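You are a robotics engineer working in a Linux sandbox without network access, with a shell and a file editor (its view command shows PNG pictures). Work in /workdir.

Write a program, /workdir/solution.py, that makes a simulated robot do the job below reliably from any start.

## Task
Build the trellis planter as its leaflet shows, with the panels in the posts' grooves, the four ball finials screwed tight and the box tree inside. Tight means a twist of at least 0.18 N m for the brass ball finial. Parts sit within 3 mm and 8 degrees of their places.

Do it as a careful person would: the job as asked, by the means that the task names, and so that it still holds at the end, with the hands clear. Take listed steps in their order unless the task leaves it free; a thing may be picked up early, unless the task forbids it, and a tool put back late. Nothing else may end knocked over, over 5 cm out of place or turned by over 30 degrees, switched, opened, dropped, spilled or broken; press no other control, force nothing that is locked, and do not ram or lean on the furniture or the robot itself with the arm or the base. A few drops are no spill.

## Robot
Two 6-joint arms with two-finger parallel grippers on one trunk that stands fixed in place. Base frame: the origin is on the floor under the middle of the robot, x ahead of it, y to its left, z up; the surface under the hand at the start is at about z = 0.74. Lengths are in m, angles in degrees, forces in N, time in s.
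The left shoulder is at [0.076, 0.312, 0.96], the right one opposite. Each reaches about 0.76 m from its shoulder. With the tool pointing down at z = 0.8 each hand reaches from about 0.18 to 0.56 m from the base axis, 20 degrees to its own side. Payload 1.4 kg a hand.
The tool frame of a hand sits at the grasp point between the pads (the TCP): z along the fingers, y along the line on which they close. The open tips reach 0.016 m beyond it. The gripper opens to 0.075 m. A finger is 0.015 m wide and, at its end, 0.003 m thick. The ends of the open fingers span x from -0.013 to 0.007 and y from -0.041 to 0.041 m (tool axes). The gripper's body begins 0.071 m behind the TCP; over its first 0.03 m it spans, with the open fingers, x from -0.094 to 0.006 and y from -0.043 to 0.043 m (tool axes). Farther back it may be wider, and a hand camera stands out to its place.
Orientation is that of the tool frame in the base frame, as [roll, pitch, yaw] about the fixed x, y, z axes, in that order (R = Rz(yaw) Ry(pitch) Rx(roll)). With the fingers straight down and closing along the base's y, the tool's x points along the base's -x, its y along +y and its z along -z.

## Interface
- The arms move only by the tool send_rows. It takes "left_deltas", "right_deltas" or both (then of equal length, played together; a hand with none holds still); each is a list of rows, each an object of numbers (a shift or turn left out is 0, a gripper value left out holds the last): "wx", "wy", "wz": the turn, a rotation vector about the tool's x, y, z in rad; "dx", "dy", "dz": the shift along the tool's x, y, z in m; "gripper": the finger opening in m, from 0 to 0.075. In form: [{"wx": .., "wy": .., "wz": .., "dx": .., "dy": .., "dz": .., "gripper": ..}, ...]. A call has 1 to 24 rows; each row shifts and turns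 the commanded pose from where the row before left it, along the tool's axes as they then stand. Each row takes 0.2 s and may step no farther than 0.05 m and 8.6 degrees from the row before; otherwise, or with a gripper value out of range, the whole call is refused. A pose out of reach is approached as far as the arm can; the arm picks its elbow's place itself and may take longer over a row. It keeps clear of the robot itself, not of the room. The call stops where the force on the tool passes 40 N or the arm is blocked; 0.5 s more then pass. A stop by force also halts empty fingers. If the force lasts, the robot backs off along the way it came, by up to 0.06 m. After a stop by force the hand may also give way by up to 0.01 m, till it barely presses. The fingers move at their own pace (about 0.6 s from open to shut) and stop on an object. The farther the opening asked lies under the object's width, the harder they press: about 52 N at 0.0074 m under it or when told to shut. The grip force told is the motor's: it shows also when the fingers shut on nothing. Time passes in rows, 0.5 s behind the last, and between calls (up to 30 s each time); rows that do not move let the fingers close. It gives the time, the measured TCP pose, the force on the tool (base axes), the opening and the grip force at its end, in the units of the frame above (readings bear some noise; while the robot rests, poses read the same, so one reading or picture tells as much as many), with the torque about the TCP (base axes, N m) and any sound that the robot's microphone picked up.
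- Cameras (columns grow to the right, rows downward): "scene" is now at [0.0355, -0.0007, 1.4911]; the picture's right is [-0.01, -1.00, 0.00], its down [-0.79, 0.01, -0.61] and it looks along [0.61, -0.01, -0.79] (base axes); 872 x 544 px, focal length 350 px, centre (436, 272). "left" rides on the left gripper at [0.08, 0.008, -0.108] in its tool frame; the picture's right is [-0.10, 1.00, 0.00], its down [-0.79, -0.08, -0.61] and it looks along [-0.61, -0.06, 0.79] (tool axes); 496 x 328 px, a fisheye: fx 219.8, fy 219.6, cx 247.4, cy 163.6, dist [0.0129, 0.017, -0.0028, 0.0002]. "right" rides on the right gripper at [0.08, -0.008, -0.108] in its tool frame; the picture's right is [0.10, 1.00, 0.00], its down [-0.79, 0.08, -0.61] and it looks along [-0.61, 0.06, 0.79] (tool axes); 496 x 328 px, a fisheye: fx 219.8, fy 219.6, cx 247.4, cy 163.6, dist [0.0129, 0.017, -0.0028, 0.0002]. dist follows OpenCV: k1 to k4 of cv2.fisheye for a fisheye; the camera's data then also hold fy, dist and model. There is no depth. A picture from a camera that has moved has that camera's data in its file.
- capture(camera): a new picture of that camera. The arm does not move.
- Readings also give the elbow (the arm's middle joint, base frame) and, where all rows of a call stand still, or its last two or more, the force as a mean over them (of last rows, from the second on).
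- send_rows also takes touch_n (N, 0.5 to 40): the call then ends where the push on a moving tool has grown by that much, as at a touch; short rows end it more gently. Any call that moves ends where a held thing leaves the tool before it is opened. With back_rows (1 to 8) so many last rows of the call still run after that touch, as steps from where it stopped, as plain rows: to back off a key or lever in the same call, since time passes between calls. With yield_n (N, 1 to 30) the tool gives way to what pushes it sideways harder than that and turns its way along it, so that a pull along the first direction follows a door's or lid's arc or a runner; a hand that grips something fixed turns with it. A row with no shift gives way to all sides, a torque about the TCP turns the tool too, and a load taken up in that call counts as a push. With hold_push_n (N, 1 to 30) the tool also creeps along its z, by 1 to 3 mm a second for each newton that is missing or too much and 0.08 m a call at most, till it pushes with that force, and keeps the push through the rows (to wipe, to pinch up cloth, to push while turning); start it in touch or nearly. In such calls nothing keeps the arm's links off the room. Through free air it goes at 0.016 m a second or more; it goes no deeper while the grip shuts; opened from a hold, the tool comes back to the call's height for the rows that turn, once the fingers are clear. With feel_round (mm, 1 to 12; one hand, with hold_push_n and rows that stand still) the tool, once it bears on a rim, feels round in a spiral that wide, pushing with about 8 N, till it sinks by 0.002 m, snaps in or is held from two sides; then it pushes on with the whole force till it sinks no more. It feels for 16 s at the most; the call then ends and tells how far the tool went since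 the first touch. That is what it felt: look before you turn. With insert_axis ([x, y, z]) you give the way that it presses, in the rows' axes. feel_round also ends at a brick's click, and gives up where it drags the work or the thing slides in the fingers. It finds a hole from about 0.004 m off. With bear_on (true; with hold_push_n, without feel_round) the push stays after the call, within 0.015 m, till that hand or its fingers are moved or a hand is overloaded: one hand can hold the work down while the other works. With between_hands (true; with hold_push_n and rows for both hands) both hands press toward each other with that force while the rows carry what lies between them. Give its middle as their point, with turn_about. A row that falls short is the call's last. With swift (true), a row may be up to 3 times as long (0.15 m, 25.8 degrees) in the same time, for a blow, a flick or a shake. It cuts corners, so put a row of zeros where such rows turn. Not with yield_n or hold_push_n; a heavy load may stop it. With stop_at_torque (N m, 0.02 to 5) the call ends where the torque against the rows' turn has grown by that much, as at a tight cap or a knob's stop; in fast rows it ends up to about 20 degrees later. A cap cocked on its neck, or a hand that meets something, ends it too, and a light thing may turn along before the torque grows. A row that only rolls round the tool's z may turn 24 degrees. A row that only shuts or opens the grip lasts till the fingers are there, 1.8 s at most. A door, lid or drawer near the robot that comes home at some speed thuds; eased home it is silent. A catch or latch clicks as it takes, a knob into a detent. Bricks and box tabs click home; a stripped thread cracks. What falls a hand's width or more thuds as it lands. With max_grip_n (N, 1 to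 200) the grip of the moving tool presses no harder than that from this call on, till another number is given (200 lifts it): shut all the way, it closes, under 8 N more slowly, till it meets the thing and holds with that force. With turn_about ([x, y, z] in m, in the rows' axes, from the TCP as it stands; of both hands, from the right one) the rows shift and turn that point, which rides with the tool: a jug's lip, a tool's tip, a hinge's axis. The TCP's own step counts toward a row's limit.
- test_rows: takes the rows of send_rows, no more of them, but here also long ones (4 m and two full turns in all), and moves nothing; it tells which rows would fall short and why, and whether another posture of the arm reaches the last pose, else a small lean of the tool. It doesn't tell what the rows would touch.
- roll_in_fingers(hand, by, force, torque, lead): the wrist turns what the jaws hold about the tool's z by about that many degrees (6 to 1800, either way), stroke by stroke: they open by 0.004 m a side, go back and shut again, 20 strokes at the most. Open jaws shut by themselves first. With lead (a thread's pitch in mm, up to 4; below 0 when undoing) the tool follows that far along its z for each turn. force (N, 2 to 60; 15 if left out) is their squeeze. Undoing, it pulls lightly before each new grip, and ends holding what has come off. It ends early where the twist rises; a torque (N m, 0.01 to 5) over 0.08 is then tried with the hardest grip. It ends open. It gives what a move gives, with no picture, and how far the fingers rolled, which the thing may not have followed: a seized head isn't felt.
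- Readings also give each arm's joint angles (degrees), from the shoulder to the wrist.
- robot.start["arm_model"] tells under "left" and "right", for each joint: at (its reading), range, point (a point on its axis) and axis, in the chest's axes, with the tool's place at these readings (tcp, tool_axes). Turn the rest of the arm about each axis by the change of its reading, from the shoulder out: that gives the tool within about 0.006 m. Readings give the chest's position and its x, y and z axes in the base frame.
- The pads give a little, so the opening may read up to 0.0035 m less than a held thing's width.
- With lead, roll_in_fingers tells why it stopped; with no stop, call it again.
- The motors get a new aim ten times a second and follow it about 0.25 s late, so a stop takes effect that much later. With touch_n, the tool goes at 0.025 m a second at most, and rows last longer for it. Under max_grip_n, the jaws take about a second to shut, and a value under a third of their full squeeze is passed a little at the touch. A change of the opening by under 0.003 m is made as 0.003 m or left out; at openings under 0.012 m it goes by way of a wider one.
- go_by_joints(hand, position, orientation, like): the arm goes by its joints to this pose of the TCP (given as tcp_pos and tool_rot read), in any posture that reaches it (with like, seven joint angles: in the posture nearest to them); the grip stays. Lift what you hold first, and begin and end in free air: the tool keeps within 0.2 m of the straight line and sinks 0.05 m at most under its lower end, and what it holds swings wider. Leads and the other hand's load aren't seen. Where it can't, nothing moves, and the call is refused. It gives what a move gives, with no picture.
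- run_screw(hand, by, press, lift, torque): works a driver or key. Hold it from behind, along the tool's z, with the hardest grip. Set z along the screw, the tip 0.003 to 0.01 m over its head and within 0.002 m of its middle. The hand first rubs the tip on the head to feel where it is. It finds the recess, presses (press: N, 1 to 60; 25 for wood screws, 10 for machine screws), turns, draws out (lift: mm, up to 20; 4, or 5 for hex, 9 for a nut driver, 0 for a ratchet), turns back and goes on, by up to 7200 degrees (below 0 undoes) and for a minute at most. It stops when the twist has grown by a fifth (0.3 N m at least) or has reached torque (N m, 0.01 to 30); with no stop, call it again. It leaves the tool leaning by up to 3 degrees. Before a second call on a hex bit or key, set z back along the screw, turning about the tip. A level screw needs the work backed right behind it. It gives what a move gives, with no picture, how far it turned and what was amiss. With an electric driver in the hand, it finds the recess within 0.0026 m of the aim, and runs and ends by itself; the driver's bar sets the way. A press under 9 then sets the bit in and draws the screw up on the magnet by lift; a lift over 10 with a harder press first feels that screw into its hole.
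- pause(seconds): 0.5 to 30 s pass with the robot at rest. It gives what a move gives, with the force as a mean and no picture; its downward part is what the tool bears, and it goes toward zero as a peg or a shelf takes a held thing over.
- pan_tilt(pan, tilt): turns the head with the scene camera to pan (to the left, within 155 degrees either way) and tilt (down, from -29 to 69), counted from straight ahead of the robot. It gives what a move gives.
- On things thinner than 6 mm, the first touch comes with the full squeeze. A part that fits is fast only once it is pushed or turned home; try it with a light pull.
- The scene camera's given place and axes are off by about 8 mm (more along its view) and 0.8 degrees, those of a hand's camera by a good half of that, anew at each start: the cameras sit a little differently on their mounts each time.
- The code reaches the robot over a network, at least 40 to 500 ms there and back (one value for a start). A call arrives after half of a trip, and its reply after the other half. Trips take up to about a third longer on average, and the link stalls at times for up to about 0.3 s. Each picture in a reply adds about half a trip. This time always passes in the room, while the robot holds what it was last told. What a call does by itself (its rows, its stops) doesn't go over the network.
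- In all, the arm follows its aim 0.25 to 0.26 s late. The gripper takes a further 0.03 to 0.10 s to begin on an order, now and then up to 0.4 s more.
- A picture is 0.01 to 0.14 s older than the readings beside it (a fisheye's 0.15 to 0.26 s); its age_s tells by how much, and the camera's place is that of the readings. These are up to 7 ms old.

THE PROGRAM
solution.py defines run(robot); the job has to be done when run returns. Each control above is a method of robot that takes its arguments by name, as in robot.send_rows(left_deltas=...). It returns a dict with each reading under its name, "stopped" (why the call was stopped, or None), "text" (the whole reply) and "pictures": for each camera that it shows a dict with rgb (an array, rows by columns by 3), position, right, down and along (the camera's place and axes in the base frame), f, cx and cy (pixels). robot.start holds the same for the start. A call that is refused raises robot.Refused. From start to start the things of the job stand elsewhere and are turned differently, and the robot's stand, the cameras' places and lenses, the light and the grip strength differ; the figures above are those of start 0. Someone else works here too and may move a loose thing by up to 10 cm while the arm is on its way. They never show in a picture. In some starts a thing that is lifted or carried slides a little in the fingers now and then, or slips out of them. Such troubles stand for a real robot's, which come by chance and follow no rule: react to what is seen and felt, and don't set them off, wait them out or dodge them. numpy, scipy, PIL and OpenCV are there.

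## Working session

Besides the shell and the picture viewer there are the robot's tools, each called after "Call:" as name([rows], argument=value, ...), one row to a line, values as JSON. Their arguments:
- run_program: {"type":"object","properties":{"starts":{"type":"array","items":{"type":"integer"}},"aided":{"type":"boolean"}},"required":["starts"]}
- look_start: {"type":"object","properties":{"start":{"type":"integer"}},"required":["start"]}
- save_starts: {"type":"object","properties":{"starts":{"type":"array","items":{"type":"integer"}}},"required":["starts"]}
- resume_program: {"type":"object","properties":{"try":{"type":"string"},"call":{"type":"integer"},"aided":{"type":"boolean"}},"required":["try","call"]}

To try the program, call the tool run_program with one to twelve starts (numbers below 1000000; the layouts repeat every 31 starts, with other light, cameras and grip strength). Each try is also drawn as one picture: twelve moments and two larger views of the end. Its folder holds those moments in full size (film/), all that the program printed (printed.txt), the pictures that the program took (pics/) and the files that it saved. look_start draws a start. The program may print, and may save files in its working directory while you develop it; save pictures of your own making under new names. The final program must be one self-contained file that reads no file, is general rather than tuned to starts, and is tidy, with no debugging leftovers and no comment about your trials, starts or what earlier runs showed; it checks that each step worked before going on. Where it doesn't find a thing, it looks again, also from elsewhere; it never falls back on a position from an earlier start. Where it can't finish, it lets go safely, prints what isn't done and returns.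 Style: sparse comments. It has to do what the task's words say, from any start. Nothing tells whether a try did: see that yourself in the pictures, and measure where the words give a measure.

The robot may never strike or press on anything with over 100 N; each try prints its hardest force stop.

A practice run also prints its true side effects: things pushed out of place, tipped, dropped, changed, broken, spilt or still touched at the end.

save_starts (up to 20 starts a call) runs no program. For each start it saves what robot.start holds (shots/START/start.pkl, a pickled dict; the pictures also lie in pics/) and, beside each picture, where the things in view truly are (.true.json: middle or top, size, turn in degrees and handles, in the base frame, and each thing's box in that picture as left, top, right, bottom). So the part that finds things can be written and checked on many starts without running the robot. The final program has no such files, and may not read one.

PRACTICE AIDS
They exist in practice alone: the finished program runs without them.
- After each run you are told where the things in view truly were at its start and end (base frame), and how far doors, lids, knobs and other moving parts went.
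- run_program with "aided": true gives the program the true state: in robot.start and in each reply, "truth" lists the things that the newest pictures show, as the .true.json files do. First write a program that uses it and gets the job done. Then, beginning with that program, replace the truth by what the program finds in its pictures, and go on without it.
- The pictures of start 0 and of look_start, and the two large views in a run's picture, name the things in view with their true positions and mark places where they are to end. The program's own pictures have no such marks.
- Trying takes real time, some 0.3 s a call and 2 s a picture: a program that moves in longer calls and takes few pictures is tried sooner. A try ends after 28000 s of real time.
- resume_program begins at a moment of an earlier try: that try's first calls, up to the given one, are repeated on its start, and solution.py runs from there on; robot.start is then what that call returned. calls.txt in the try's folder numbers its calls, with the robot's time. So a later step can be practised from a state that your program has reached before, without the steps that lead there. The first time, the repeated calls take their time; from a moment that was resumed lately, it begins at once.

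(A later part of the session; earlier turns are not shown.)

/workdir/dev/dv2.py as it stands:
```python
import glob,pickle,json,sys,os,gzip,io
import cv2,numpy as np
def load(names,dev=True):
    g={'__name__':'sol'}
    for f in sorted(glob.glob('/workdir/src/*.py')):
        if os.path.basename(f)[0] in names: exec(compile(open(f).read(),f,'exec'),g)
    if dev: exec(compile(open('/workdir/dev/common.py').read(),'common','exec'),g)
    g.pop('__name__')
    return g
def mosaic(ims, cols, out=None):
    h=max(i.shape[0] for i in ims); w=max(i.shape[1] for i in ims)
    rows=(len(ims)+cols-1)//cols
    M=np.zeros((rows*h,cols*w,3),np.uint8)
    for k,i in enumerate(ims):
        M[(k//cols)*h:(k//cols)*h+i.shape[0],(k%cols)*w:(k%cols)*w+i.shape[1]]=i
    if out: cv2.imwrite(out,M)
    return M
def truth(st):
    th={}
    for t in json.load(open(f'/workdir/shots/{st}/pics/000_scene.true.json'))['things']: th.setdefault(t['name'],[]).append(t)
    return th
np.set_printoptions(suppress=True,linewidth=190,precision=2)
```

```bash
cd /workdir; cat src/f_job.py
```

```text
# ---------------------------------------------------------------- the work cell

PARKED = {side: shift(0.25, 0.46 * sign, 0.98) @ pointing(25 * sign) for side, sign in SIGN.items()}
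HEAD_POSES = ((0, 62), (12, 55), (-12, 55))
SEARCH_AREA = (0.2, 0.76), (-0.58, 0.58)
LEAST_AGREEMENT = 0.42
ON_TABLE = (doubt((1, 1, 0), (0, 0, 0.6)), 0.0), (doubt((7, 7, 0), (0, 0, 4)), 0.1)
IN_HAND = ((doubt((0.4, 0, 0.4), (0, 0.4, 0)), 0.0), (doubt((0.6, 0, 0.6), (0, 4, 0)), 0.03),
           (doubt((5, 0.5, 5), (1, 8, 1)), 0.17))
HAULED = (doubt((2, 1, 2), (1.5, 2.5, 4)), 0.0), (doubt((4, 2, 4), (3, 5, 8)), 0.08)
GRIPPED = doubt((1.2, 0.5, 1.2), (0.7, 1.3, 0.7))
SEATED = doubt((0.4, 0.4, 2), (0.2, 0.2, 2))
UNFIT = 1000.0
WIDTHS = {'post': 24 * MM, 'panel': 6 * MM, 'rim': 27 * MM, 'finial': 26 * MM, 'tree': 54 * MM}
MASSES = {'post': 0.025, 'panel': 0.02, 'rim': 0.08, 'finial': 0.07, 'tree': 0.21}
CLEARANCES = {'post': 2.0 * MM, 'panel': 1.2 * MM, 'rim': 1.3 * MM, 'finial': 1.2 * MM}
STUD_LEAD = 5.5 * MM


def raised(pose, height):
    return shift(z=height) @ pose


def levelled(pose, z=TABLE):
    return standing(*pose[:2, 3], z, yaw_of(pose))


def bearing(side, point):
    offset = point - shoulder(side)
    return np.degrees(np.arctan2(offset[1], offset[0]))


def cheapest(options):
    """The best of (cost, choice) pairs."""
    cost, choice = min(options, key=lambda option: option[0], default=(UNFIT, None))
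    if cost >= UNFIT:
        raise Trouble('neither hand can get at it')
    return choice


class Thing(Frame):

    def __init__(self, kind, parent, local):
        super().__init__(parent, local, SHAPES[kind])
        self.kind = kind

    @property
    def skin(self):
        return apply(self.pose, self.shape.skin)


class Fitting:
    """A held part's way into its seat on the base, and the search for the hole."""

    def __init__(self, arm, base, seat):
        self.arm, self.part, self.base, self.seat = arm, arm.held, base, seat
        self.aside = np.zeros(3)
        self.spots = table_grid((-6 * MM, 6.1 * MM), (-6 * MM, 6.1 * MM), MM / 2) * [1, 1, 0]
        ahead = unit(self.goal(0)[:3, 0] * [1, 1, 0])
        self.odds = (1 + (self.spots @ ahead / (3 * MM)) ** 2 + (self.spots @ np.cross(UP, ahead) / (2 * MM)) ** 2) ** -2

    @property
    def offset(self):
        return self.part.at - (self.base.pose @ self.seat)[:3, 3]

    @property
    def height(self):
        return self.offset[2]

    def goal(self, height):
        """The tool's pose that holds the part this far above its seat."""
        return shift(*self.aside + height * UP) @ self.base.pose @ self.seat @ inv(self.arm.palm.local @ self.part.local)

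    def missed(self):
        """Notes that the hole is not where the part stands, and aims at the likeliest place left."""
        gaps = np.linalg.norm((self.spots - self.offset)[:, :2], axis=1)
        self.odds *= 1 - 0.8 * np.exp(-(gaps / CLEARANCES[self.part.kind]) ** 2)
        self.aside = self.spots[self.odds.argmax()]

    def lower(self, height):
        """Goes down for as long as the part follows. Returns whether it came that low."""
        while self.height > height + 2 * MM:
            before = self.height
            self.arm.line(self.goal(max(before - 25 * MM, height)), free=False, speed=0.01)
            if self.height > before - MM:
                break
        note('down', self)
        return self.height < height + 8 * MM


class Cell:
    """The robot and what it knows of the things on the table."""

    def __init__(self, robot):
        self.robot, self.estimate, self.things = robot, Estimate(), []
        self.arms = {side: Arm(robot, side, self.estimate) for side in SIGN}
        self.neck = Frame(None, np.eye(4))
        self.eye = self.estimate.forget(Frame(self.neck, np.eye(4)), doubt((8, 8, 11), 0.9))

    def add(self, kind, parent=None, local=shift(x=2.0), spread=np.zeros(6)):
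        self.things.append(self.estimate.forget(Thing(kind, parent, local), spread))
        return self.things[-1]

    def group(self, root):
        return [root] + [thing for thing in self.things if thing.parent is root]

    # -------- looking

    def picture(self, arm):
        return View(self.robot.capture(camera=arm.side)['pictures'][arm.side], arm.camera)

    def calibrate(self, arm):
        """Finds where the hand's camera really sits, from its own fingers."""
        for opening in (FULL_OPENING, 30 * MM, 50 * MM):
            arm.grip(opening)
            self.estimate.find(self.picture(arm), arm.outlines, (), 0.5)

    def track(self, arm, view, frame, bodies, cases, enough=0.93):
        """Finds bodies that ride on a frame. Each case is a spread of its moves and a toll for assuming it."""
        before, found, best = self.estimate.state(), None, LEAST_AGREEMENT
        for spread, toll in cases:
            if best + toll < enough:
                self.estimate.restore(before)
                self.estimate.loosen(frame, spread)
                share = self.estimate.find(view, bodies, self.things + arm.bulk, best + toll)
                if share >= best + toll:
                    found, best = self.estimate.state(), share - toll
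        self.estimate.restore(found or before)
        if not found:
            raise Trouble(f'the {bodies[0].kind} is not where it was')

    def look(self, arm, root=None, steady=False):
        """Checks on a thing that stands on the table, and on what the hand holds."""
        view = self.picture(arm)
        if root and sum(Edges(view, body, self.things + arm.bulk).extent() for body in self.group(root)) > 2 * LEAST_EDGE:
            self.track(arm, view, root, self.group(root), ON_TABLE, 0.68)
        if arm.held and not (steady and arm.held.kind == 'panel'):
            self.track(arm, view, arm.palm, [arm.held], IN_HAND)
        return view

    def overview(self, pan, tilt):
        for arm in self.arms.values():
            self.park(arm)
        self.robot.pan_tilt(pan=pan, tilt=tilt)
        picture = self.robot.capture(camera='scene')['pictures']['scene']
        self.neck.local = camera_pose(picture)
        return Overview(picture, self.eye)

    def put(self, view, root, pose, spread):
        root.local = pose
        self.estimate.forget(root, spread)
        self.estimate.pin(view, root, 2.0)

    def locate(self, view, root, attitudes, spread):
        """Searches the whole table for a thing by its colours, and confirms it by its edges."""
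        group, before = self.group(root), self.estimate.state()
        for score, pose in view.places(group, attitudes, table_grid(*SEARCH_AREA, 0.008), 3):
            self.put(view, root, pose, spread)
            if score > 0.25 and self.estimate.find(view, group, self.things, 0.5) >= 0.5:
                return True
            self.estimate.restore(before)
        return False

    def locate_balls(self, view, balls):
        others = [thing for thing in self.things if thing not in balls]
        places = view.places(balls[:1], [np.eye(4)], table_grid(*SEARCH_AREA, 0.003), 8)
        places = [pose for score, pose in places if score > 0.35 and not any(
            thing.shape.hides(apply(inv(thing.pose), self.eye.at), apply(inv(thing.pose) @ pose, [BALL_HEIGHT * UP]))
            for thing in others)][:len(balls)]
        gaps = [[np.linalg.norm(ball.at - pose[:3, 3]) for pose in places] for ball in balls]
        for i, j in zip(*linear_sum_assignment(np.sqrt(gaps))):
            self.put(view, balls[i], places[j], doubt((100, 100, 0.2), 0))
        return len(places) == len(balls)

    # -------- moving

    def room(self, arm, pose, opening, ignore=()):
        """How far the hand, at this pose, stays from the things and the table."""
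        points = np.vstack([thing.skin for thing in self.things if thing not in ignore and thing is not arm.held])
        points = points[np.linalg.norm(points - pose[:3, 3], axis=1) < 0.22]
        places = [shift(y=opening / 2), shift(y=-opening / 2), np.eye(4), arm.housing.local]
        least = 1.0
        for piece, place in zip([*arm.bulk, arm.housing], places):
            if len(points):
                least = min(least, piece.shape.distance(apply(inv(pose @ place), points)))
            if piece not in arm.fingers:
                least = min(least, apply(pose @ place, piece.shape.skin)[:, 2].min() - TABLE)
        return least

    def strain(self, arm, poses, opening=None, ignore=()):
        """A cost for tool poses that are near the limits of reach or close to other things."""
        margin = min(arm.margin(pose) for pose in poses)
        if margin < 2.5:
            return UNFIT
        cost = max(16 - margin, 0) ** 2 / 16
        if opening is not None:
            room = min(self.room(arm, pose, opening, ignore) for pose in poses) / MM
            cost += UNFIT if room < 1 else max(14 - room, 0) ** 2 / 6
        return cost

    def overhead(self, arm, pose, floor):
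        """A pose near this one at which the hand and its load stay above `floor`."""
        pieces = [piece for piece in (*arm.bulk, arm.housing, arm.held) if piece]
        points = np.vstack([apply(pose @ inv(arm.pose) @ piece.pose, piece.shape.skin) for piece in pieces])
        pose = raised(pose, max(floor - points[:, 2].min(), 0))
        inward = unit((shoulder(arm.side) - pose[:3, 3]) * [1, 1, 0])
        poses = [shift(*inward * by) @ pose for by in sorted(np.arange(-12, 41) * 5 * MM, key=abs)]
        return next((pose for pose in poses if arm.margin(pose) > 5), pose)

    def fly(self, arm, goal, opening=None):
        """Rises over whatever stands on the way and moves to a place above the goal."""
        way = np.linspace(arm.pose[:2, 3], goal[:2, 3], 12)
        points = np.vstack([thing.skin for thing in self.things if thing is not arm.held])
        near = np.linalg.norm(points[:, None, :2] - way, axis=2).min(1) < 0.1
        floor = points[near, 2].max(initial=TABLE + 0.135) + 0.025
        high = self.overhead(arm, arm.pose, floor)
        if apart(high, arm.pose)[0] > 8 * MM:
            arm.line(high)
        arm.swing(self.overhead(arm, goal, floor), opening=opening)

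    def park(self, arm):
        if apart(arm.pose, PARKED[arm.side])[0] > 0.05:
            self.fly(arm, PARKED[arm.side])

    def clear_way(self, arm):
        for other in self.arms.values():
            if other is not arm:
                self.park(other)

    # -------- handling

    def reach_for(self, arm, thing, hold, opening, away=0.03 * UP):
        """Brings the open fingers round a thing; `hold` is the tool's pose in its frame."""
        root = thing.parent or thing
        self.clear_way(arm)
        self.fly(arm, shift(*2 * away) @ thing.pose @ hold, opening)
        self.look(arm, root)
        for share in (1.0, 0.6):
            arm.line(shift(*share * away) @ thing.pose @ hold)
            self.look(arm, root)
        if arm.settle(thing.pose @ hold) > 5 * MM:
            raise Trouble(f'the fingers do not get round the {thing.kind}')

    def attach(self, arm, part, local):
        part.origin = part.parent, part.local
        part.parent, part.local, arm.held, arm.palm.local = arm.palm, local, part, np.eye(4)
        self.estimate.forget(part, np.zeros(6))
        self.estimate.forget(arm.palm, GRIPPED)

    def take(self, arm, part, hold, opening, grasp=None, away=0.03 * UP):
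        """Picks a part up. Where it must be met at a slant, as `grasp`, it settles into `hold` once free."""
        meet = hold if grasp is None else grasp
        self.reach_for(arm, part, meet, opening, away)
        x, _, z = step_between(arm.pose, part.pose @ meet)[:3]
        arm.grip(0, 200 if grasp is None else 6)
        if arm.gap < WIDTHS[part.kind] - 5 * MM:
            raise Trouble(f'the fingers missed the {part.kind}')
        self.attach(arm, part, shift(x, 0, z) @ inv(hold))
        arm.load = MASSES[part.kind]
        arm.line(raised(arm.pose, 0.024), speed=0.01)
        if grasp is not None:
            arm.grip(0)
        self.look(arm)

    def approach(self, fit, height):
        self.fly(fit.arm, fit.goal(height))
        fit.arm.line(fit.goal(height))
        self.look(fit.arm, fit.base)

    def slide_in(self, fit, entry, release=MM):
        """Lowers a part over rods or into grooves, which it first meets `entry` above its seat."""
        arm = fit.arm
        self.approach(fit, entry + 20 * MM)
        for _ in range(12):
            arm.line(fit.goal(entry + 11 * MM))
            self.look(arm, fit.base, steady=True)
            note('hover', fit)
            arm.line(fit.goal(entry + 4 * MM), fit.goal(entry - 9 * MM), free=False)
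            self.look(arm, fit.base, steady=True)
            note('seen', fit)
            if fit.height < entry - 4 * MM and tilt_of(fit.part.pose) < 4 and fit.lower(release):
                return
            fit.missed()
            arm.rise(entry + 22 * MM - fit.height, free=False)
            self.look(arm, fit.base)
        raise Trouble(f'the {fit.part.kind} does not go in')

    def thread_on(self, fit):
        """Dabs a finial on its stud, here and there, till it sinks to the start of the thread."""
        arm = fit.arm
        self.approach(fit, STUD_LEAD + 20 * MM)
        for attempt in range(40):
            arm.line(fit.goal(STUD_LEAD + (6 if attempt % 4 else 11) * MM), free=False)
            if attempt % 4 == 0:
                self.look(arm, fit.base)
            note('hover', fit)
            arm.line(fit.goal(STUD_LEAD + 3 * MM), fit.goal(-4 * MM), free=False)
            note('felt', fit)
            if fit.height < STUD_LEAD - MM:
                self.look(arm, fit.base)
                note('seen', fit)
                if fit.height < STUD_LEAD - 3 * MM:
                    return
            fit.missed()
        raise Trouble('the finial does not go on')

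    def centre_in(self, fit, lift):
        """Lowers the tree through the rim, and sets it down again till it stands in the middle."""
        arm = fit.arm
        self.approach(fit, lift)
        for height in (110 * MM, 75 * MM, 35 * MM):
            arm.line(fit.goal(height))
            self.look(arm, fit.base)
            note('hover', fit)
        for tolerance in np.linspace(1.3, 2.5, 12) * MM:
            arm.line(fit.goal(9 * MM), free=False)
            self.look(arm, fit.base)
            note('hover', fit)
            arm.line(fit.goal(-3 * MM), free=False)
            self.look(arm, fit.base)
            note('seen', fit)
            aside = fit.offset * [1, 1, 0]
            if fit.height < 3.5 * MM and np.linalg.norm(aside) < tolerance:
                return
            fit.aside = np.clip(fit.aside - 0.4 * aside, -6 * MM, 6 * MM)
        raise Trouble('the tree does not come to the middle')

    def let_go(self, arm, target, seat, spread=SEATED, opening=0.0):
        part, arm.load = arm.held, 0.0
        arm.relax()
        arm.grip(np.clip(arm.gap + 0.016, opening, FULL_OPENING))
        part.parent, part.local, arm.held = target, seat, None
        self.estimate.forget(part, spread)
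```

```bash
cd /workdir; cat src/g_build.py; cat dev/hooks.py dev/make.py
```

```text
# ---------------------------------------------------------------- the job

BUILD_SPOT, BUILD_SPREAD = np.array([0.32, 0.025]), np.array([0.005, 0.012])
ANYWHERE = doubt((100, 100, 0.3), (0.1, 0.1, 3.5))
SCREW_TORQUE = 0.26
LEAST_TURNS = 4.5


def corner(index, height, yaw=0.0):
    """A pose on one of the base's rods; a post at yaw 0 has its grooves facing its neighbours."""
    return turn('z', 90 * index) @ standing(-ROD_OFFSET, -ROD_OFFSET, height, yaw)


def side_of(index):
    return turn('z', 90 * index) @ standing(0, -ROD_OFFSET, SLAB_TOP)


class Builder(Cell):

    def __init__(self, robot):
        super().__init__(robot)
        self.base, self.rack, self.rest, self.rim, self.tree = map(self.add, ('base', 'rack', 'rest', 'rim', 'tree'))
        self.posts = [self.add('post', self.rack, standing(x, 0, 8 * MM, 90 * k - 90), doubt((0.5, 0.5, 0.2), (0.2, 0.2, 1)))
                      for k, x in enumerate(RACK_ROW)]
        self.panels = [self.add('panel', self.rack, standing(x, 130 * MM, 9.7 * MM, -90), doubt((0.5, 0.5, 0.3), (1, 0.2, 0.5)))
                       for x in RACK_ROW]
        self.finials = [self.add('finial') for _ in range(4)]
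        self.table_edge, self.turns, self.tight = None, dict.fromkeys(self.finials, 0.0), []

    def loose(self, kind):
        return [thing for thing in self.things if thing.kind == kind and thing.parent is not self.base]

    # -------- finding the parts

    def survey(self):
        """Finds whatever is still loose on the table, looking again from other sides if need be."""
        def yaws(thing, span, z=0.0):
            return [standing(0, 0, z, yaw_of(thing.pose) + yaw) for yaw in range(-span // 2, span // 2, 6)]

        searches = {'base': lambda view: self.locate(view, self.base, yaws(self.base, 90), ANYWHERE)}
        if len(self.group(self.rack)) > 1:
            searches['rack'] = lambda view: self.locate(view, self.rack, yaws(self.rack, 360), ANYWHERE)
        if not self.rim.parent:
            searches['rim'] = lambda view: self.locate(view, self.rim, yaws(self.rim, 90, REST_TOP), ANYWHERE)
        if not self.tree.parent:
            searches['tree'] = lambda view: self.locate(view, self.tree, [np.eye(4)], doubt((100, 100, 0.3), 0))
        balls = [finial for finial in self.finials if not finial.parent]
        if balls:
            searches['finials'] = lambda view: self.locate_balls(view, balls)
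        for pan, tilt in HEAD_POSES:
            view = self.overview(pan, tilt)
            searches = {name: search for name, search in searches.items() if not search(view)}
            if not searches:
                break
        if self.table_edge is None:
            self.table_edge, self.rest.local = view.near_edge(), levelled(self.rim.pose)
        if searches:
            raise Trouble('not found: ' + ', '.join(searches))

    def prepare(self):
        for arm in self.arms.values():
            self.park(arm)
            self.calibrate(arm)
        self.survey()

    # -------- the base

    def plan_slide(self):
        """A way for the base across the table to where both hands reach all over it."""
        step, grid = 0.01, table_grid((0.22, 0.72), (-0.25, 0.25), 0.01)
        others = np.vstack([thing.skin for thing in self.things if thing not in self.group(self.base)])
        others = np.unique(others[:, :2].round(2), axis=0)
        room = np.abs(grid[:, None, :2] - others).max(2).min(1) - 86 * MM
        room = np.minimum(room, grid[:, 0] - 70 * MM - self.table_edge)
        toll = 1 + np.maximum(25 - room / MM, 0) ** 2 / 60
        lengths = np.linalg.norm(grid[:, None] - grid, axis=2) / step
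        graph = np.where(lengths < 2.3, lengths * (toll + toll[:, None]) / 2, 0)
        start = np.linalg.norm(grid - self.base.at, axis=1).argmin()
        cost, previous = dijkstra(graph, indices=start, return_predecessors=True)
        route = [(cost + toll + (((grid[:, :2] - BUILD_SPOT) / BUILD_SPREAD) ** 2).sum(1)).argmin()]
        while route[0] != start:
            route.insert(0, previous[route[0]])
        return grid[route]

    def askew(self):
        return wrap(yaw_of(self.base.pose), 90)

    def pull(self, route):
        """Pulls the base by one rod and turns it square, till another rod should take over."""
        spots = list(route[::-2][::-1][1:]) + [route[-1]] * 2
        turns = np.minimum(6.0 * np.arange(1, len(spots) + 1), abs(self.askew())) * np.sign(self.askew())
        legs = [standing(*spot, yaw_of(self.base.pose) - by) for spot, by in zip(spots, turns)]
        way, options = unit(spots[:3][-1] - self.base.at), []
        for arm, rod, quarter, lean in itertools.product(self.arms.values(), range(4), range(4), (20, 30, 40)):
            hold = corner(rod, 0.075) @ pointing(90 * quarter, lean)
            start = self.base.pose @ hold
            cost = self.strain(arm, [raised(start, 0.06)])
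            cost += self.strain(arm, [start], 0.03) if cost < UNFIT else 0
            count = 0
            while cost < UNFIT and count < len(legs) and self.strain(arm, [legs[count] @ hold], 0.03, [self.base]) < 20:
                count += 1
            if count >= 2:
                lever = (start[:3, 3] - self.base.at) / ROD_OFFSET
                drift = np.sign(np.cross(lever, way)[2])
                cost += 3 * drift * self.askew() - 8 * lever @ way - 4 * min(count, 6) + lean / 10
                options.append((cost, (arm, hold, legs[:count], drift)))
        arm, hold, legs, drift = cheapest(options)
        print('pull', arm.side, brief(hold), len(legs), drift, self.askew())
        self.reach_for(arm, self.base, hold, 0.04)
        arm.grip(0)
        if arm.gap < 5 * MM:
            raise Trouble('the fingers missed the rod')
        self.attach(arm, self.base, inv(hold))
        lead = np.zeros(6)
        try:
            for leg in legs:
                lead = arm.haul(leg @ hold, lead)
                self.track(arm, self.picture(arm), arm.palm, [self.base], HAULED)
                print('leg', brief(leg), brief(self.base.pose), arm.gap, lead, truth_of('slate base'))
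                if drift * self.askew() > 7 or apart(leg, self.base.pose)[0] > 0.05:
                    break
        finally:
            self.let_go(arm, None, levelled(self.base.pose), doubt((5, 5, 0.3), (0.1, 0.1, 3)), 0.04)
            arm.rise(0.06)
        self.look(arm, self.base)

    def slide_base(self):
        for _ in range(10):
            route = self.plan_slide()
            if np.linalg.norm(route[-1] - self.base.at) < 0.015 and abs(self.askew()) < 10:
                return
            self.pull(route)
        raise Trouble('the base does not come within reach')

    # -------- the parts

    def confirm(self, arm, part, seat, lift=0.045):
        """Draws the hand back and checks that the part sits where it should."""
        arm.rise(lift)
        view = self.look(arm, self.base)
        seen = agreement([Edges(view, part, self.things + arm.bulk).measure(1.4)])
        print('seated', part.kind, '%.2f' % seen, brief(inv(seat) @ part.local), truth_of(part, self.base))
        if seen < 0.3 or apart(part.local, seat)[0] > 0.004:
            raise Trouble(f'the {part.kind} does not sit in its place')

    def plan(self, kind, seats, ways):
        """The nearest loose part, and the best of its ways that leaves a fitting seat for each of the rest."""
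        taken = [thing.local[:2, 3] for thing in self.group(self.base) if thing.kind == kind]
        seats = [seat for seat in seats if all(np.linalg.norm(seat[:2, 3] - spot) > 0.02 for spot in taken)]
        parts = sorted(self.loose(kind), key=lambda part: part.at[0])
        table = np.full((len(parts), len(seats)), UNFIT)
        options = [list(ways(part, seats, parts[:k + 1])) for k, part in enumerate(parts)]
        for row, choices in zip(table, options):
            for cost, index, _ in choices:
                row[index] = min(row[index], cost)
        best = linear_sum_assignment(table)[1][0]
        print('plan', table[0, best])
        return parts[0], cheapest((cost, choice) for cost, index, choice in options[0] if index == best)

    def post_ways(self, post, seats, gone):
        for arm, quarter, lean in itertools.product(self.arms.values(), range(4), (10, 15, 20, 25, 30, 35)):
            hold = shift(z=POST_LENGTH - 7 * MM) @ pointing(90 * quarter, lean) @ shift(x=3 * MM)
            cost = self.strain(arm, [raised(post.pose @ hold, h) for h in (0, 0.05)], 0.042, gone) + lean / 5
            for index, seat in enumerate(seats) if cost < UNFIT else ():
                place = self.base.pose @ seat @ hold
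                total = cost + self.strain(arm, [raised(place, STUD_TOP - SLAB_TOP + 0.02)])
                for release in (0.002, 0.008, 0.014, 0.022) if total < UNFIT else ():
                    yield (total + self.strain(arm, [raised(place, release)], 0.04) + release * 700,
                           index, (arm, hold, seat, release))

    def set_post(self):
        post, (arm, hold, seat, release) = self.plan('post', [corner(i, SLAB_TOP) for i in range(4)], self.post_ways)
        print('way', arm.side, brief(hold), brief(seat), release)
        self.take(arm, post, hold, 0.042)
        self.slide_in(Fitting(arm, self.base, seat), STUD_TOP - SLAB_TOP, release)
        self.let_go(arm, self.base, seat)
        self.confirm(arm, post, seat)

    def panel_ways(self, panel, seats, gone):
        for arm, half, lean, slant in itertools.product(self.arms.values(), range(2), (0, 10, 20), range(0, 21, 4)):
            depth = (19 if slant <= 4 else 12) * MM
            hold = shift(z=PANEL_HEIGHT - depth) @ pointing(180 * half, lean) @ shift(3 * MM, 0, -16 * MM)
            hinge = shift(z=PANEL_HEIGHT - depth / 2)
            outward = np.sign((panel.at - shoulder(arm.side)) @ panel.pose[:3, 1])
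            grasp = hinge @ turn('x', outward * slant) @ inv(hinge) @ hold
            cost = self.strain(arm, [raised(panel.pose @ grasp, h) for h in (0, 0.03)], 0.03, gone) + 1.5 * slant + lean / 5
            for (index, seat), flip in itertools.product(enumerate(seats), (0, 180)) if cost < UNFIT else ():
                place = self.base.pose @ seat @ turn('z', flip) @ hold
                total = cost + self.strain(arm, [raised(place, POST_LENGTH + 0.02)])
                if total < UNFIT:
                    yield (total + self.strain(arm, [place], 0.024),
                           index, (arm, hold, grasp if slant else None, seat @ turn('z', flip)))

    def set_panel(self):
        panel, (arm, hold, grasp, seat) = self.plan('panel', [side_of(i) for i in range(4)], self.panel_ways)
        print('way', arm.side, brief(hold if grasp is None else grasp), brief(seat))
        self.take(arm, panel, hold, 0.03, grasp)
        self.slide_in(Fitting(arm, self.base, seat), POST_LENGTH)
        self.let_go(arm, self.base, seat)
        self.confirm(arm, panel, seat)

    def set_rim(self):
        rim, options = self.rim, []
        for arm, bar, half, lean in itertools.product(self.arms.values(), range(4), range(2), (0, 10, 20, 30)):
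            hold = turn('z', 90 * bar) @ shift(0, -57.5 * MM, MM) @ pointing(180 * half, lean) @ shift(z=-16 * MM)
            cost = self.strain(arm, [raised(rim.pose @ hold, h) for h in (0, 0.05)], 0.045, [rim, self.rest]) + lean / 5
            for quarter in range(4) if cost < UNFIT else ():
                seat = standing(0, 0, POST_TOP, 90 * quarter)
                place = self.base.pose @ seat @ hold
                total = cost + self.strain(arm, [place, raised(place, 0.05)]) + apart(place, rim.pose @ hold)[1] / 30
                options.append((total, (arm, hold, seat)))
        arm, hold, seat = cheapest(options)
        print('plan', min(o[0] for o in options))
        self.take(arm, rim, hold, 0.045)
        self.slide_in(Fitting(arm, self.base, seat), STUD_TOP - POST_TOP)
        self.let_go(arm, self.base, seat)
        self.confirm(arm, rim, seat)

    def round_ways(self, holds, opening, lift, part, seats, gone):
        """Ways to take a round part and set it down with the hand pointing about away from its shoulder."""
        for arm, (toll, hold), swing in itertools.product(self.arms.values(), holds, (0, -25, 25, -50, 50, -80, 80)):
            hold = turn('z', bearing(arm.side, part.at) + swing - yaw_of(part.pose)) @ hold
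            cost = self.strain(arm, [raised(part.pose @ hold, h) for h in (0, 0.03, 0.06)], opening, gone)
            for (index, seat), aside in itertools.product(enumerate(seats), (0, -30, 30)) if cost < UNFIT else ():
                spot = self.base.pose @ seat
                seat = seat @ turn('z', bearing(arm.side, spot[:3, 3]) + aside - yaw_of(spot @ hold @ turn('y', 180)))
                place = self.base.pose @ seat @ hold
                total = cost + toll + (abs(swing) + abs(aside)) / 10 + self.strain(arm, [raised(place, lift)])
                yield total + self.strain(arm, [place], opening), index, (arm, hold, seat)

    def set_finial(self):
        holds = [(lean / 5, shift(z=BALL_HEIGHT) @ pointing(0, lean) @ shift(3 * MM, 0, -6 * MM)) for lean in (0, 15, 30, 40)]
        seats = [corner(i, STUD_TOP - STUD_LEAD) for i in range(4)]
        finial, (arm, hold, seat) = self.plan('finial', seats, partial(self.round_ways, holds, 0.045, 0.03))
        self.take(arm, finial, hold, 0.045)
        self.thread_on(Fitting(arm, self.base, seat))
        self.let_go(arm, self.base, seat)
        self.confirm(arm, finial, seat, 0.03)

    def tighten(self):
        finial = min((finial for finial in self.finials if finial not in self.tight), key=lambda finial: finial.at[1])
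        options = []
        for arm in self.arms.values():
            yaw = bearing(arm.side, finial.at) - yaw_of(finial.pose)
            hold = shift(z=BALL_HEIGHT) @ pointing(yaw) @ shift(z=-5 * MM)
            cost = self.strain(arm, [finial.pose @ turn('z', by) @ hold for by in (-60, 0, 60)])
            options.append((cost + 100 * np.linalg.norm(shoulder(arm.side) - finial.at), (arm, hold)))
        (arm, hold), stops = cheapest(options), 0
        for _ in range(12):
            finial.local[2, 3] = max(STUD_TOP - STUD_LEAD - self.turns[finial] * THREAD_PITCH, RIM_TOP)
            self.estimate.forget(finial, doubt((0.3, 0.3, 0.5), 0))
            if apart(arm.pose, finial.pose @ hold)[0] > 0.06:
                self.clear_way(arm)
                self.fly(arm, finial.pose @ hold, 0.045)
            arm.line(raised(finial.pose @ hold, 0.015), opening=0.045)
            self.look(arm, self.base)
            arm.settle(finial.pose @ hold)
            rolled, tight = arm.roll(1260, SCREW_TORQUE)
            self.turns[finial] += rolled / 360
            stops += tight and self.turns[finial] > LEAST_TURNS
            arm.grip(0.045)
            print('rolled', rolled, tight, self.turns[finial], truth_of(finial, self.base))
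            if stops == 2:
                self.tight.append(finial)
                return arm.rise(0.03)
        raise Trouble('the finial does not come tight')

    def set_tree(self):
        lift = RIM_TOP - SLAB_TOP + 0.045
        holds = [(abs(lean - 40) / 5, shift(z=CROWN_HEIGHT) @ pointing(0, lean) @ shift(6 * MM, 0, 0)) for lean in (20, 30, 40, 50, 60)]
        tree, (arm, hold, seat) = self.plan('tree', [shift(z=SLAB_TOP)], partial(self.round_ways, holds, FULL_OPENING, lift))
        self.take(arm, tree, hold, FULL_OPENING, away=-0.06 * (tree.pose @ hold)[:3, 2])
        self.centre_in(Fitting(arm, self.base, seat), lift - 0.01)
        self.let_go(arm, self.base, seat)
        arm.line(arm.pose @ shift(z=-0.06))
        self.estimate.loosen(tree, doubt((2, 2, 0), 0))
        self.confirm(arm, tree, seat, 0.02)

    def steps(self):
        yield 'prepare', self.prepare
        yield 'base', self.slide_base
        for i in range(4):
            yield f'post {i + 1}', self.set_post
        for i in range(4):
            yield f'panel {i + 1}', self.set_panel
        yield 'rim', self.set_rim
        for i in range(4):
            yield f'finial {i + 1}', self.set_finial
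        for i in range(4):
            yield f'screw {i + 1}', self.tighten
        yield 'tree', self.set_tree
        yield 'park', lambda: [self.park(arm) for arm in self.arms.values()]

import traceback
_G={'truth':{}}
import builtins as _b, sys as _sys
_log=open('log.txt','w',buffering=1)
def print(*a,**k): _b.print(*a,file=_log)
def note(tag,fit):
    fresh=_G.get('pic')==_G['job'].robot.n
    print(tag,np.round(fit.aside[:2]*1000,1),np.round(fit.offset*1000,1),'tilt %.1f'%tilt_of(fit.part.pose),truth_of(fit.part,fit.base) if fresh else '')
class _Rec:
    def __init__(s,robot):
        s._r=robot;s.start=robot.start;s.Refused=robot.Refused;s.n=0
    def __getattr__(s,name):
        f=getattr(s._r,name)
        def call(**k):
            r=f(**k);s.n+=1
            ex=[l for l in r.get('text','').split('\n') if l and not l.startswith(('time:','left_','right_','chest','head pan','left joints allow','right joints allow'))]
            if name!='capture' and (ex or r.get('stopped')): print('   !!',s.n,name,r.get('stopped'),ex)
            if name=='capture': _G['pic']=s.n
            if r.get('truth') is not None: _G['truth']=r['truth']
            if 'right_force' in r: _G['last']=r
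            return r
        return call
def truth_of(thing,base=None):
    if not _G['truth']: return ''
    if isinstance(thing,str): return [(t['centre'],t['yaw'],t['tilt']) for t in _G['truth'] if t['name']==thing]
    kind=thing.kind
    h={'post':.043,'panel':.0425,'rim':.005,'finial':.0165,'tree':.0975,'base':.0665}[kind]
    c=apply(thing.pose,[0,0,h]);T=[t for t in _G['truth'] if kind in t['name']]
    if not T: return ''
    t=min(T,key=lambda t:np.linalg.norm(t['centre']-c))
    b=[t for t in _G['truth'] if t['name']=='slate base']
    if base is None or not b: return 'TRUE %s yaw %s tilt %s'%(t['centre'],t['yaw'],t['tilt'])
    B=standing(*b[0]['centre'][:2],TABLE+h,b[0]['yaw'])
    return 'TRUE %s yaw %.0f tilt %s'%(np.round(apply(inv(B),t['centre'])*1000,1),wrap(t['yaw']-b[0]['yaw'],90),t['tilt'])
_find=Estimate.find
def _find2(self,view,bodies,screens,least):
    job=_G['job'];_G['k']=_G.get('k',0)+1
    before=[inv(view.camera.pose)@b.pose for b in bodies[:1]];t0=_time.process_time()
    a=_find(self,view,bodies,screens,least)
    kinds='+'.join(sorted({([k for k,s in SHAPES.items() if s is b.shape]+['finger'])[0] for b in bodies}))
    d=step_between(before[0]@bodies[0].pivot,inv(view.camera.pose)@bodies[0].pose@bodies[0].pivot)
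    print('   look %d call %d %s %.2f moved %s %s (%.1fs)'%(_G['k'],job.robot.n,kinds,a,np.round(d[:3]*1000,1),np.round(np.degrees(d[3:]),1),_time.process_time()-t0))
    if a>=least or 'k0' not in _G or _G['k0']!=job.robot.n: pickle.dump(dict(after=dumps((job,view.camera,bodies,screens)),png=cv2.imencode('.png',view.rgb.astype(np.uint8))[1],focal=view.focal,centre=view.centre,dist=view.dist,truth=_G['truth'],kinds=kinds,a=a),open('look%03d.pkl'%_G['k'],'wb'))
    _G['k0']=job.robot.n
    return a
Estimate.find=_find2
_follow=Arm.follow
_moves=[]
def _follow2(self,path,**k):
    start=self.joints;sag,fr=self.sag.copy(),self.friction.copy()
    r=_follow(self,path,**k)
    _moves.append(dict(side=self.side,start=start,path=np.array(path),end=self.joints,sag=sag,friction=fr,k=k,n=_G['job'].robot.n,held=None if self.held is None else [n for n,s in SHAPES.items() if s is self.held.shape][0],force=np.r_[_G['last'][self.side+'_force'],_G['last'][self.side+'_moment']]))
    return r
Arm.follow=_follow2
def run(robot):
    np.set_printoptions(suppress=True,linewidth=200,precision=3)
    rec=_Rec(robot)
    if RESUME:
        job,rec.n,first=loads(base64.b64decode(RESUME),rec);_G['k']=500;first=FIRST or first
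    else: job,first=Builder(rec),None
    _G['job']=job
    if not hasattr(job,'turns'): job.turns=dict.fromkeys(job.finials,0.0)
    try:
        for name,step in job.steps():
            if first and name!=first: continue
            first=None
            print('==',name,'call',rec.n);open('state_%s.bin'%name.replace(' ',''),'wb').write(dumps((job,rec.n,name)))
            if name==STOP: break
            for attempt in range(3):
                try: step();break
                except Trouble as e:
                    _G.setdefault('troubles',[]).append(name+': '+str(e))
                    print('TROUBLE',name,e,'call',rec.n);traceback.print_exc(file=_log,limit=-3)
                    for c in ('scene','left','right'): rec.capture(camera=c)
                    print('gaps',[a.gap for a in job.arms.values()],'truth',[(t['name'][-8:],t['centre'],t['yaw'],t['tilt']) for t in _G['truth']])
                    if any(a.held for a in job.arms.values()) or attempt==2: raise
                    for a in job.arms.values():
                        if a.gap<.012: a.grip(.04)
                    job.survey()
        else: open('state_end.bin','wb').write(dumps((job,rec.n,'end')));print('== end call',rec.n)
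    except Exception: traceback.print_exc(file=_log);_b.print(traceback.format_exc()[-200:])
    for a in job.arms.values(): print(a.side,'errors',a.errors.local,'friction',a.friction,'sag',a.sag)
    _b.print('reached',name,'troubles',_G.get('troubles'),'cpu %.0f'%_time.process_time())
    pickle.dump(_moves,open('moves.pkl','wb'))
"""make.py [stop] [state file] [first step] [extra file] : dev build; make.py final : clean build"""
import sys,glob,base64
src=''.join(open(f).read() for f in sorted(glob.glob('/workdir/src/*.py')))
if sys.argv[1:2]==['final']: open('/workdir/solution.py','w').write(src);sys.exit()
a=sys.argv[1:]+['']*4
res=base64.b64encode(open(a[1],'rb').read()).decode() if a[1] else ''
src+=open('/workdir/dev/common.py').read()+'\nSTOP=%r\nRESUME=%r\nFIRST=%r\n'%(a[0],res,a[2])+open('/workdir/dev/hooks.py').read()
if a[3]: src+=open(a[3]).read()
open('/workdir/solution.py','w').write(src);compile(src,'s','exec')
```

```bash
cd /workdir; for s in 44 45; do echo "#### $s"; grep -n -B14 -A12 TROUBLE runs/026_start$s/log.txt | cut -c1-330 | head -70; done; cat dev/show.py dev/common.py
```

```text
#### 44
417-   look 290 call 495 base+finial+panel+post+rim 0.59 moved [ 0.1 -0.7 -1.2] [-0.2  0.1 -0.2] (1.3s)
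418-   !! 498 roll_in_fingers the twist at the wrist rose to the torque asked for ['fingers rolled: 480.0', 'strokes: 6', 'stopped: the twist at the wrist rose to the torque asked for']
419-rolled 480.0 True 5.975 TRUE [ 56.1 -56.  121.5] yaw 10 tilt 0
420-   look 291 call 502 base+finial+panel+post+rim 0.60 moved [-2.1 -0.  -0.5] [-0.   0.   0.4] (1.2s)
421-   !! 504 roll_in_fingers the twist at the wrist rose to the torque asked for ['fingers rolled: 3.0', 'strokes: 2', 'stopped: the twist at the wrist rose to the torque asked for']
422-rolled 3.0 True 5.983333333333333 TRUE [ 56.1 -56.  121.5] yaw 10 tilt 0
423-== screw 2 call 507
424-   look 292 call 511 base+finial+panel+post+rim 0.66 moved [3.1 1.7 2.9] [ 0.2 -0.3 -0.5] (1.3s)
425-   !! 513 roll_in_fingers the arm has no room for the strokes ['fingers rolled: 124.0', 'strokes: 5', 'stopped: the arm has no room for the strokes']
426-rolled 124.0 False 0.34444444444444444 TRUE [ 55.   56.2 127.5] yaw -3 tilt 0
427-   look 293 call 518 base+finial+panel+post+rim 0.66 moved [0.5 0.7 1. ] [ 0.  -0.1  0.4] (1.3s)
428-   !! 522 roll_in_fingers None ['fingers rolled: 281.0', 'strokes: 4']
429-rolled 281.0 False 1.125 TRUE [ 55.   56.2 126.5] yaw -1 tilt 0
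430-   !! 525 send_rows None ['right hand out of reach, approached as far as the arm can: row 24 (row 24: joint 4 at its end (1 is at the shoulder); short by 0.003 m and 3.0 degrees)']
431:TROUBLE screw 2 the arm was stopped on its way call 526
432-Traceback (most recent call last):
433-  File "solution.py", line 906, in line
434-    return self.follow([q for q, _ in solved], **options)
435-           ~~~~~~~~~~~^^^^^^^^^^^^^^^^^^^^^^^^^^^^^^^^^^^
436-  File "solution.py", line 1737, in _follow2
437-    r=_follow(self,path,**k)
438-  File "solution.py", line 889, in follow
439-    raise Trouble('the arm was stopped on its way')
440-<run_path>.Trouble: the arm was stopped on its way
441-gaps [0.0211, 0.0446] truth [('ate base', [0.335, 0.028, 0.807], -87.0, 0), ('ner post', [0.388, 0.087, 0.809], -177.0, 0), ('is panel', [0.332, 0.085, 0.808], 4.0, 0), ('ner post', [0.276, 0.081, 0.809], -89.0, 0), ('is panel', [0.279, 0.025, 0.808], -87.0, 0), ('ner post', [0.283, -0.031, 0.809], 2.0, 0), ('is panel', [0.3
442-   look 294 call 533 base+finial+panel+post+rim 0.89 moved [ 0.3  1.  -0.7] [-0.  -0.1 -3. ] (0.8s)
443-   look 295 call 533 tree 0.94 moved [-8.1 -7.1  0. ] [ 0. -0.  0.] (0.2s)
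444-   look 296 call 536 base+finial+panel+post+rim 0.65 moved [ 2.3 -0.7  1.4] [-0.1  0.  -0.1] (1.1s)
445-   !! 538 roll_in_fingers None ['fingers rolled: 242.0', 'strokes: 5']
446-rolled 242.0 False 1.7972222222222223 TRUE [ 55.1  57.2 126.5] yaw 34 tilt 0
447-   look 297 call 543 base+finial+panel+post+rim 0.69 moved [-0.3 -0.8  1.7] [-0.1  0.1  0.1] (1.1s)
448-   !! 547 roll_in_fingers None ['fingers rolled: 280.0', 'strokes: 4']
449-rolled 280.0 False 2.575 TRUE [ 56.   56.1 125.5] yaw 33 tilt 0
450-   look 298 call 552 base+finial+panel+post+rim 0.65 moved [ 0.3 -0.6  0.6] [-0.   0.1 -0.2] (1.0s)
451-   !! 556 roll_in_fingers None ['fingers rolled: 422.0', 'strokes: 6']
452-rolled 422.0 False 3.7472222222222227 TRUE [ 56.   56.1 124.5] yaw -19 tilt 0
453-   look 299 call 561 base+finial+panel+post+rim 0.66 moved [-0.7 -1.4 -0.3] [-0.2  0.2  0.2] (1.0s)
454-   !! 565 roll_in_fingers None ['fingers rolled: 281.0', 'strokes: 5']
455-rolled 281.0 False 4.527777777777779 TRUE [ 56.   55.2 123.5] yaw -15 tilt 0
456-   !! 569 send_rows None ['right hand out of reach, approached as far as the arm can: row 2 (row 2: joint 4 at its end (1 is at the shoulder); short by 0.011 m and 1.0 degrees)']
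457:TROUBLE screw 2 the arm was stopped on its way call 570
458-Traceback (most recent call last):
459-  File "solution.py", line 906, in line
460-    return self.follow([q for q, _ in solved], **options)
461-           ~~~~~~~~~~~^^^^^^^^^^^^^^^^^^^^^^^^^^^^^^^^^^^
462-  File "solution.py", line 1737, in _follow2
463-    r=_follow(self,path,**k)
464-  File "solution.py", line 889, in follow
465-    raise Trouble('the arm was stopped on its way')
466-<run_path>.Trouble: the arm was stopped on its way
467-gaps [0.0211, 0.0449] truth [('ate base', [0.336, 0.028, 0.807], -86.0, 0), ('ner post', [0.388, 0.087, 0.809], -177.0, 0), ('is panel', [0.333, 0.084, 0.808], 4.0, 0), ('ner post', [0.277, 0.08, 0.809], -88.0, 0), ('is panel', [0.28, 0.024, 0.808], -86.0, 0), ('ner post', [0.284, -0.031, 0.809], 2.0, 0), ('is panel', [0.392
468-   look 300 call 577 base+finial+panel+post+rim 0.89 moved [ 1.5  1.4 -0.2] [-0. -0. -3.] (0.7s)
469-   look 301 call 577 tree 0.94 moved [-7.2 -5.9  0. ] [0. 0. 0.] (0.1s)
470-   look 302 call 580 base+finial+panel+post+rim 0.67 moved [ 2.5 -1.   0.9] [-0.1 -0.1  0.1] (1.0s)
471-   !! 583 roll_in_fingers the arm has no room for the strokes ['fingers rolled: 184.0', 'strokes: 6', 'stopped: the arm has no room for the strokes']
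472-rolled 184.0 False 5.03888888888889 TRUE [ 56.1  56.2 123.5] yaw -10 tilt 0
473-   look 303 call 588 base+finial+panel+post+rim 0.67 moved [-1.8 -0.3 -0.4] [-0.1  0.3  0.2] (1.1s)
474-   !! 592 roll_in_fingers None ['fingers rolled: 188.0', 'strokes: 4']
475-rolled 188.0 False 5.561111111111112 TRUE [ 56.1  56.2 122.5] yaw -5 tilt 0
476-   look 304 call 597 base+finial+panel+post+rim 0.63 moved [-0.4 -0.4 -0. ] [-0.1  0.1  0. ] (1.1s)
477-   !! 601 roll_in_fingers the grip shut on nothing ['fingers rolled: 221.0', 'strokes: 4', 'stopped: the grip shut on nothing']
478-rolled 221.0 False 6.175000000000001 TRUE [ 56.1  56.2 122.5] yaw -28 tilt 0
479-   look 305 call 606 base+finial+panel+post+rim 0.66 moved [0.3 0.6 0. ] [ 0.  -0.   0.3] (1.1s)
480-   !! 610 roll_in_fingers the arm has no room for the strokes ['fingers rolled: 120.0', 'strokes: 5', 'stopped: the arm has no room for the strokes']
481-rolled 120.0 False 6.508333333333334 TRUE [ 55.1  56.3 121.5] yaw -3 tilt 0
482-   !! 613 send_rows None ['right hand out of reach, approached as far as the arm can: row 24 (row 24: joint 4 at its end (1 is at the shoulder); short by 0.021 m and 2.0 degrees)']
483:TROUBLE screw 2 the arm was stopped on its way call 614
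484-Traceback (most recent call last):
485-  File "solution.py", line 906, in line
486-    return self.follow([q for q, _ in solved], **options)
#### 45
314-   look 220 call 427 finial 0.70 moved [0. 0. 0.] [0. 0. 0.] (0.2s)
315-hover [0. 0.] [ 1.6 -0.6 13.3] tilt 0.3 TRUE [-55.1  57.2 139.5] yaw -13 tilt 1
316-felt [0. 0.] [ 0.3 -0.1 -0.2] tilt 0.3 
317-   look 221 call 429 base+finial+panel+post+rim 0.79 moved [-0.5 -0.5 -1. ] [-0.1  0.1 -0. ] (0.9s)
318-   look 222 call 429 finial 0.70 moved [ 0.3 -0.  -0.3] [-0.  0. -0.] (0.1s)
319-   look 223 call 429 finial 0.70 moved [0. 0. 0.] [0. 0. 0.] (0.2s)
320-   look 224 call 429 finial 0.72 moved [0. 0. 0.] [0. 0. 0.] (0.2s)
321-seen [0. 0.] [0.7 0.4 0.8] tilt 0.2 TRUE [-56.   56.1 127.5] yaw -12 tilt 0
322-   look 225 call 433 base+finial+panel+post+rim 0.79 moved [0.8 1.1 0.9] [ 0.1 -0.  -0. ] (0.9s)
323-seated finial 0.64 [0.1 -0.3 1.0 | 0.0 0.0 -0.0] TRUE [-56.   56.1 127.5] yaw -12 tilt 0
324-== finial 4 call 433
325-plan 7.005895704172633
326-   !! 435 send_rows stopped in row 23 (right hand): the arm was blocked; the commanded pose is now the measured one ['stops so far: 1', 'stopped in row 23 (right hand): the arm was blocked; the commanded pose is now the measured one']
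327-   !! 436 go_by_joints None ['stops so far: 1']
328:TROUBLE finial 4 the arm was stopped on its way call 436
329-Traceback (most recent call last):
330-  File "solution.py", line 927, in swing
331-    return self.follow([start + share * (end - start) for share in eased(rows)], **options)
332-           ~~~~~~~~~~~^^^^^^^^^^^^^^^^^^^^^^^^^^^^^^^^^^^^^^^^^^^^^^^^^^^^^^^^^^^^^^^^^^^^^
333-  File "solution.py", line 1737, in _follow2
334-    r=_follow(self,path,**k)
335-  File "solution.py", line 889, in follow
336-    raise Trouble('the arm was stopped on its way')
337-<run_path>.Trouble: the arm was stopped on its way
338-gaps [0.021, 0.0449] truth [('ate base', [0.342, 0.022, 0.807], -93.0, 0), ('ner post', [0.401, 0.075, 0.809], 175.0, 0), ('is panel', [0.345, 0.078, 0.808], -3.0, 0), ('ner post', [0.289, 0.082, 0.809], -94.0, 0), ('is panel', [0.398, 0.019, 0.808], -93.0, 0), ('ner post', [0.283, -0.03, 0.809], -3.0, 0), ('ner post', [0.39
339-   !! 440 send_rows None ['stops so far: 1']
340-   !! 441 send_rows None ['stops so far: 1']
341-   !! 442 pan_tilt None ['stops so far: 1']
342-   look 226 call 443 base+finial+panel+post+rim 0.85 moved [0.9 1.2 0.5] [-0.   0.1 -2.6] (0.8s)
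343-   look 227 call 443 tree 0.90 moved [-3.2 -3.9 -0.1] [0. 0. 0.] (0.2s)
344-plan 6.774106436540059
345-   !! 444 send_rows stopped in row 17 (right hand): the arm was blocked; the commanded pose is now the measured one ['stops so far: 2', 'stopped in row 17 (right hand): the arm was blocked; the commanded pose is now the measured one']
346-   !! 445 go_by_joints None ['stops so far: 2']
347:TROUBLE finial 4 the arm was stopped on its way call 445
348-Traceback (most recent call last):
349-  File "solution.py", line 927, in swing
350-    return self.follow([start + share * (end - start) for share in eased(rows)], **options)
351-           ~~~~~~~~~~~^^^^^^^^^^^^^^^^^^^^^^^^^^^^^^^^^^^^^^^^^^^^^^^^^^^^^^^^^^^^^^^^^^^^^
352-  File "solution.py", line 1737, in _follow2
353-    r=_follow(self,path,**k)
354-  File "solution.py", line 889, in follow
355-    raise Trouble('the arm was stopped on its way')
356-<run_path>.Trouble: the arm was stopped on its way
357-gaps [0.021, 0.0449] truth [('ate base', [0.342, 0.022, 0.807], -93.0, 0), ('ner post', [0.401, 0.075, 0.809], 175.0, 0), ('is panel', [0.345, 0.078, 0.808], -3.0, 0), ('ner post', [0.289, 0.082, 0.809], -94.0, 0), ('is panel', [0.398, 0.019, 0.808], -93.0, 0), ('ner post', [0.283, -0.03, 0.809], -3.0, 0), ('ner post', [0.39
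358-   !! 449 send_rows stopped in row 8 (right hand): the arm was blocked; the commanded pose is now the measured one ['stops so far: 3', 'stopped in row 8 (right hand): the arm was blocked; the commanded pose is now the measured one']
359-   !! 450 go_by_joints None ['stops so far: 3']
"""show.py run k1 k2 ... [-s scale] [-b x0,y0,x1,y1] [-c cols] [-r refit] [-n no overlay]"""
from dv2 import *
import argparse
globals().update(load('abcdefg'))
def get(run,k,which='after'):
    d=pickle.load(open(glob.glob(f'/workdir/runs/{run}*')[0]+'/look%03d.pkl'%k,'rb'))
    job,cam,bodies,screens=loads(d[which])
    pic=dict(rgb=cv2.imdecode(d['png'],1),f=d['focal'][0],fy=d['focal'][1],cx=d['centre'][0]+.5,cy=d['centre'][1]+.5,dist=d['dist'])
    return job,View(pic,cam),bodies,screens,d
if __name__=='__main__':
    p=argparse.ArgumentParser();p.add_argument('run');p.add_argument('k',nargs='+',type=int);p.add_argument('-s',type=float,default=1.5);p.add_argument('-b');p.add_argument('-c',type=int,default=2);p.add_argument('-r',action='store_true');p.add_argument('-n',action='store_true');p.add_argument('-p',action='store_true')
    a=p.parse_args();ims=[]
    for k in a.k:
        job,v,bodies,screens,d=get(a.run,k,'after')
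        if a.r: print(k,job.estimate.find(v,bodies,screens),d['a'])
        im=overlay(v,[] if a.n else bodies,screens,a.s)
        if a.b:
            b=[int(float(x)*a.s) for x in a.b.split(',')];im=im[b[1]:b[3],b[0]:b[2]].copy()
        cv2.putText(im,'%d %.2f'%(k,d['a']),(4,16),0,.55,(0,255,255),1,cv2.LINE_AA);ims.append(im)
    mosaic(ims,min(a.c,len(ims)),'/workdir/v/a.png')

# ================= dev only
import pickle, gzip, io, base64, time as _time
def _shapes():
    return {id(s):k for k,s in SHAPES.items()}
class _P(pickle.Pickler):
    def persistent_id(self,o):
        if isinstance(o,type) and globals().get(o.__name__) is o and o.__name__[0]!='_' and o.__name__ not in('Rotation','ConvexHull'): return ('c',o.__name__)
        if type(o).__name__=='_Rec': return ('r','')
        if type(o).__name__=='Shape' and id(o) in _shapes(): return ('s',_shapes()[id(o)])
class _U(pickle.Unpickler):
    robot=None
    def persistent_load(self,p):
        return globals()[p[1]] if p[0]=='c' else SHAPES[p[1]] if p[0]=='s' else self.robot
def dumps(o):
    b=io.BytesIO();_P(b,4).dump(o);return gzip.compress(b.getvalue(),1)
def loads(b,robot=None):
    u=_U(io.BytesIO(gzip.decompress(b)));u.robot=robot;return u.load()
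def overlay(view,bodies,screens,s=2):
    im=cv2.resize((255*(np.clip(view.rgb,0,255)/255)**.75).astype(np.uint8)[...,::-1],None,fx=s,fy=s,interpolation=cv2.INTER_CUBIC)
    for b in bodies:
        e=Edges(view,b,screens).measure(1.4)
        if not len(e.uv): continue
        for p,k in zip(e.uv,(np.abs(e.misses())<1)&(e.strength>.3)):
            cv2.circle(im,tuple(np.int32((p+.5)*s*16-8).tolist()),10 if s<3 else 16,(255,255,0) if k else (255,0,255),-1,cv2.LINE_AA,4)
    return im
def brief(T):
    r=Rotation.from_matrix(T[:3,:3]).as_euler('xyz',degrees=True)
    return '[%.1f %.1f %.1f | %.1f %.1f %.1f]'%(*(T[:3,3]*1000),*r)
```

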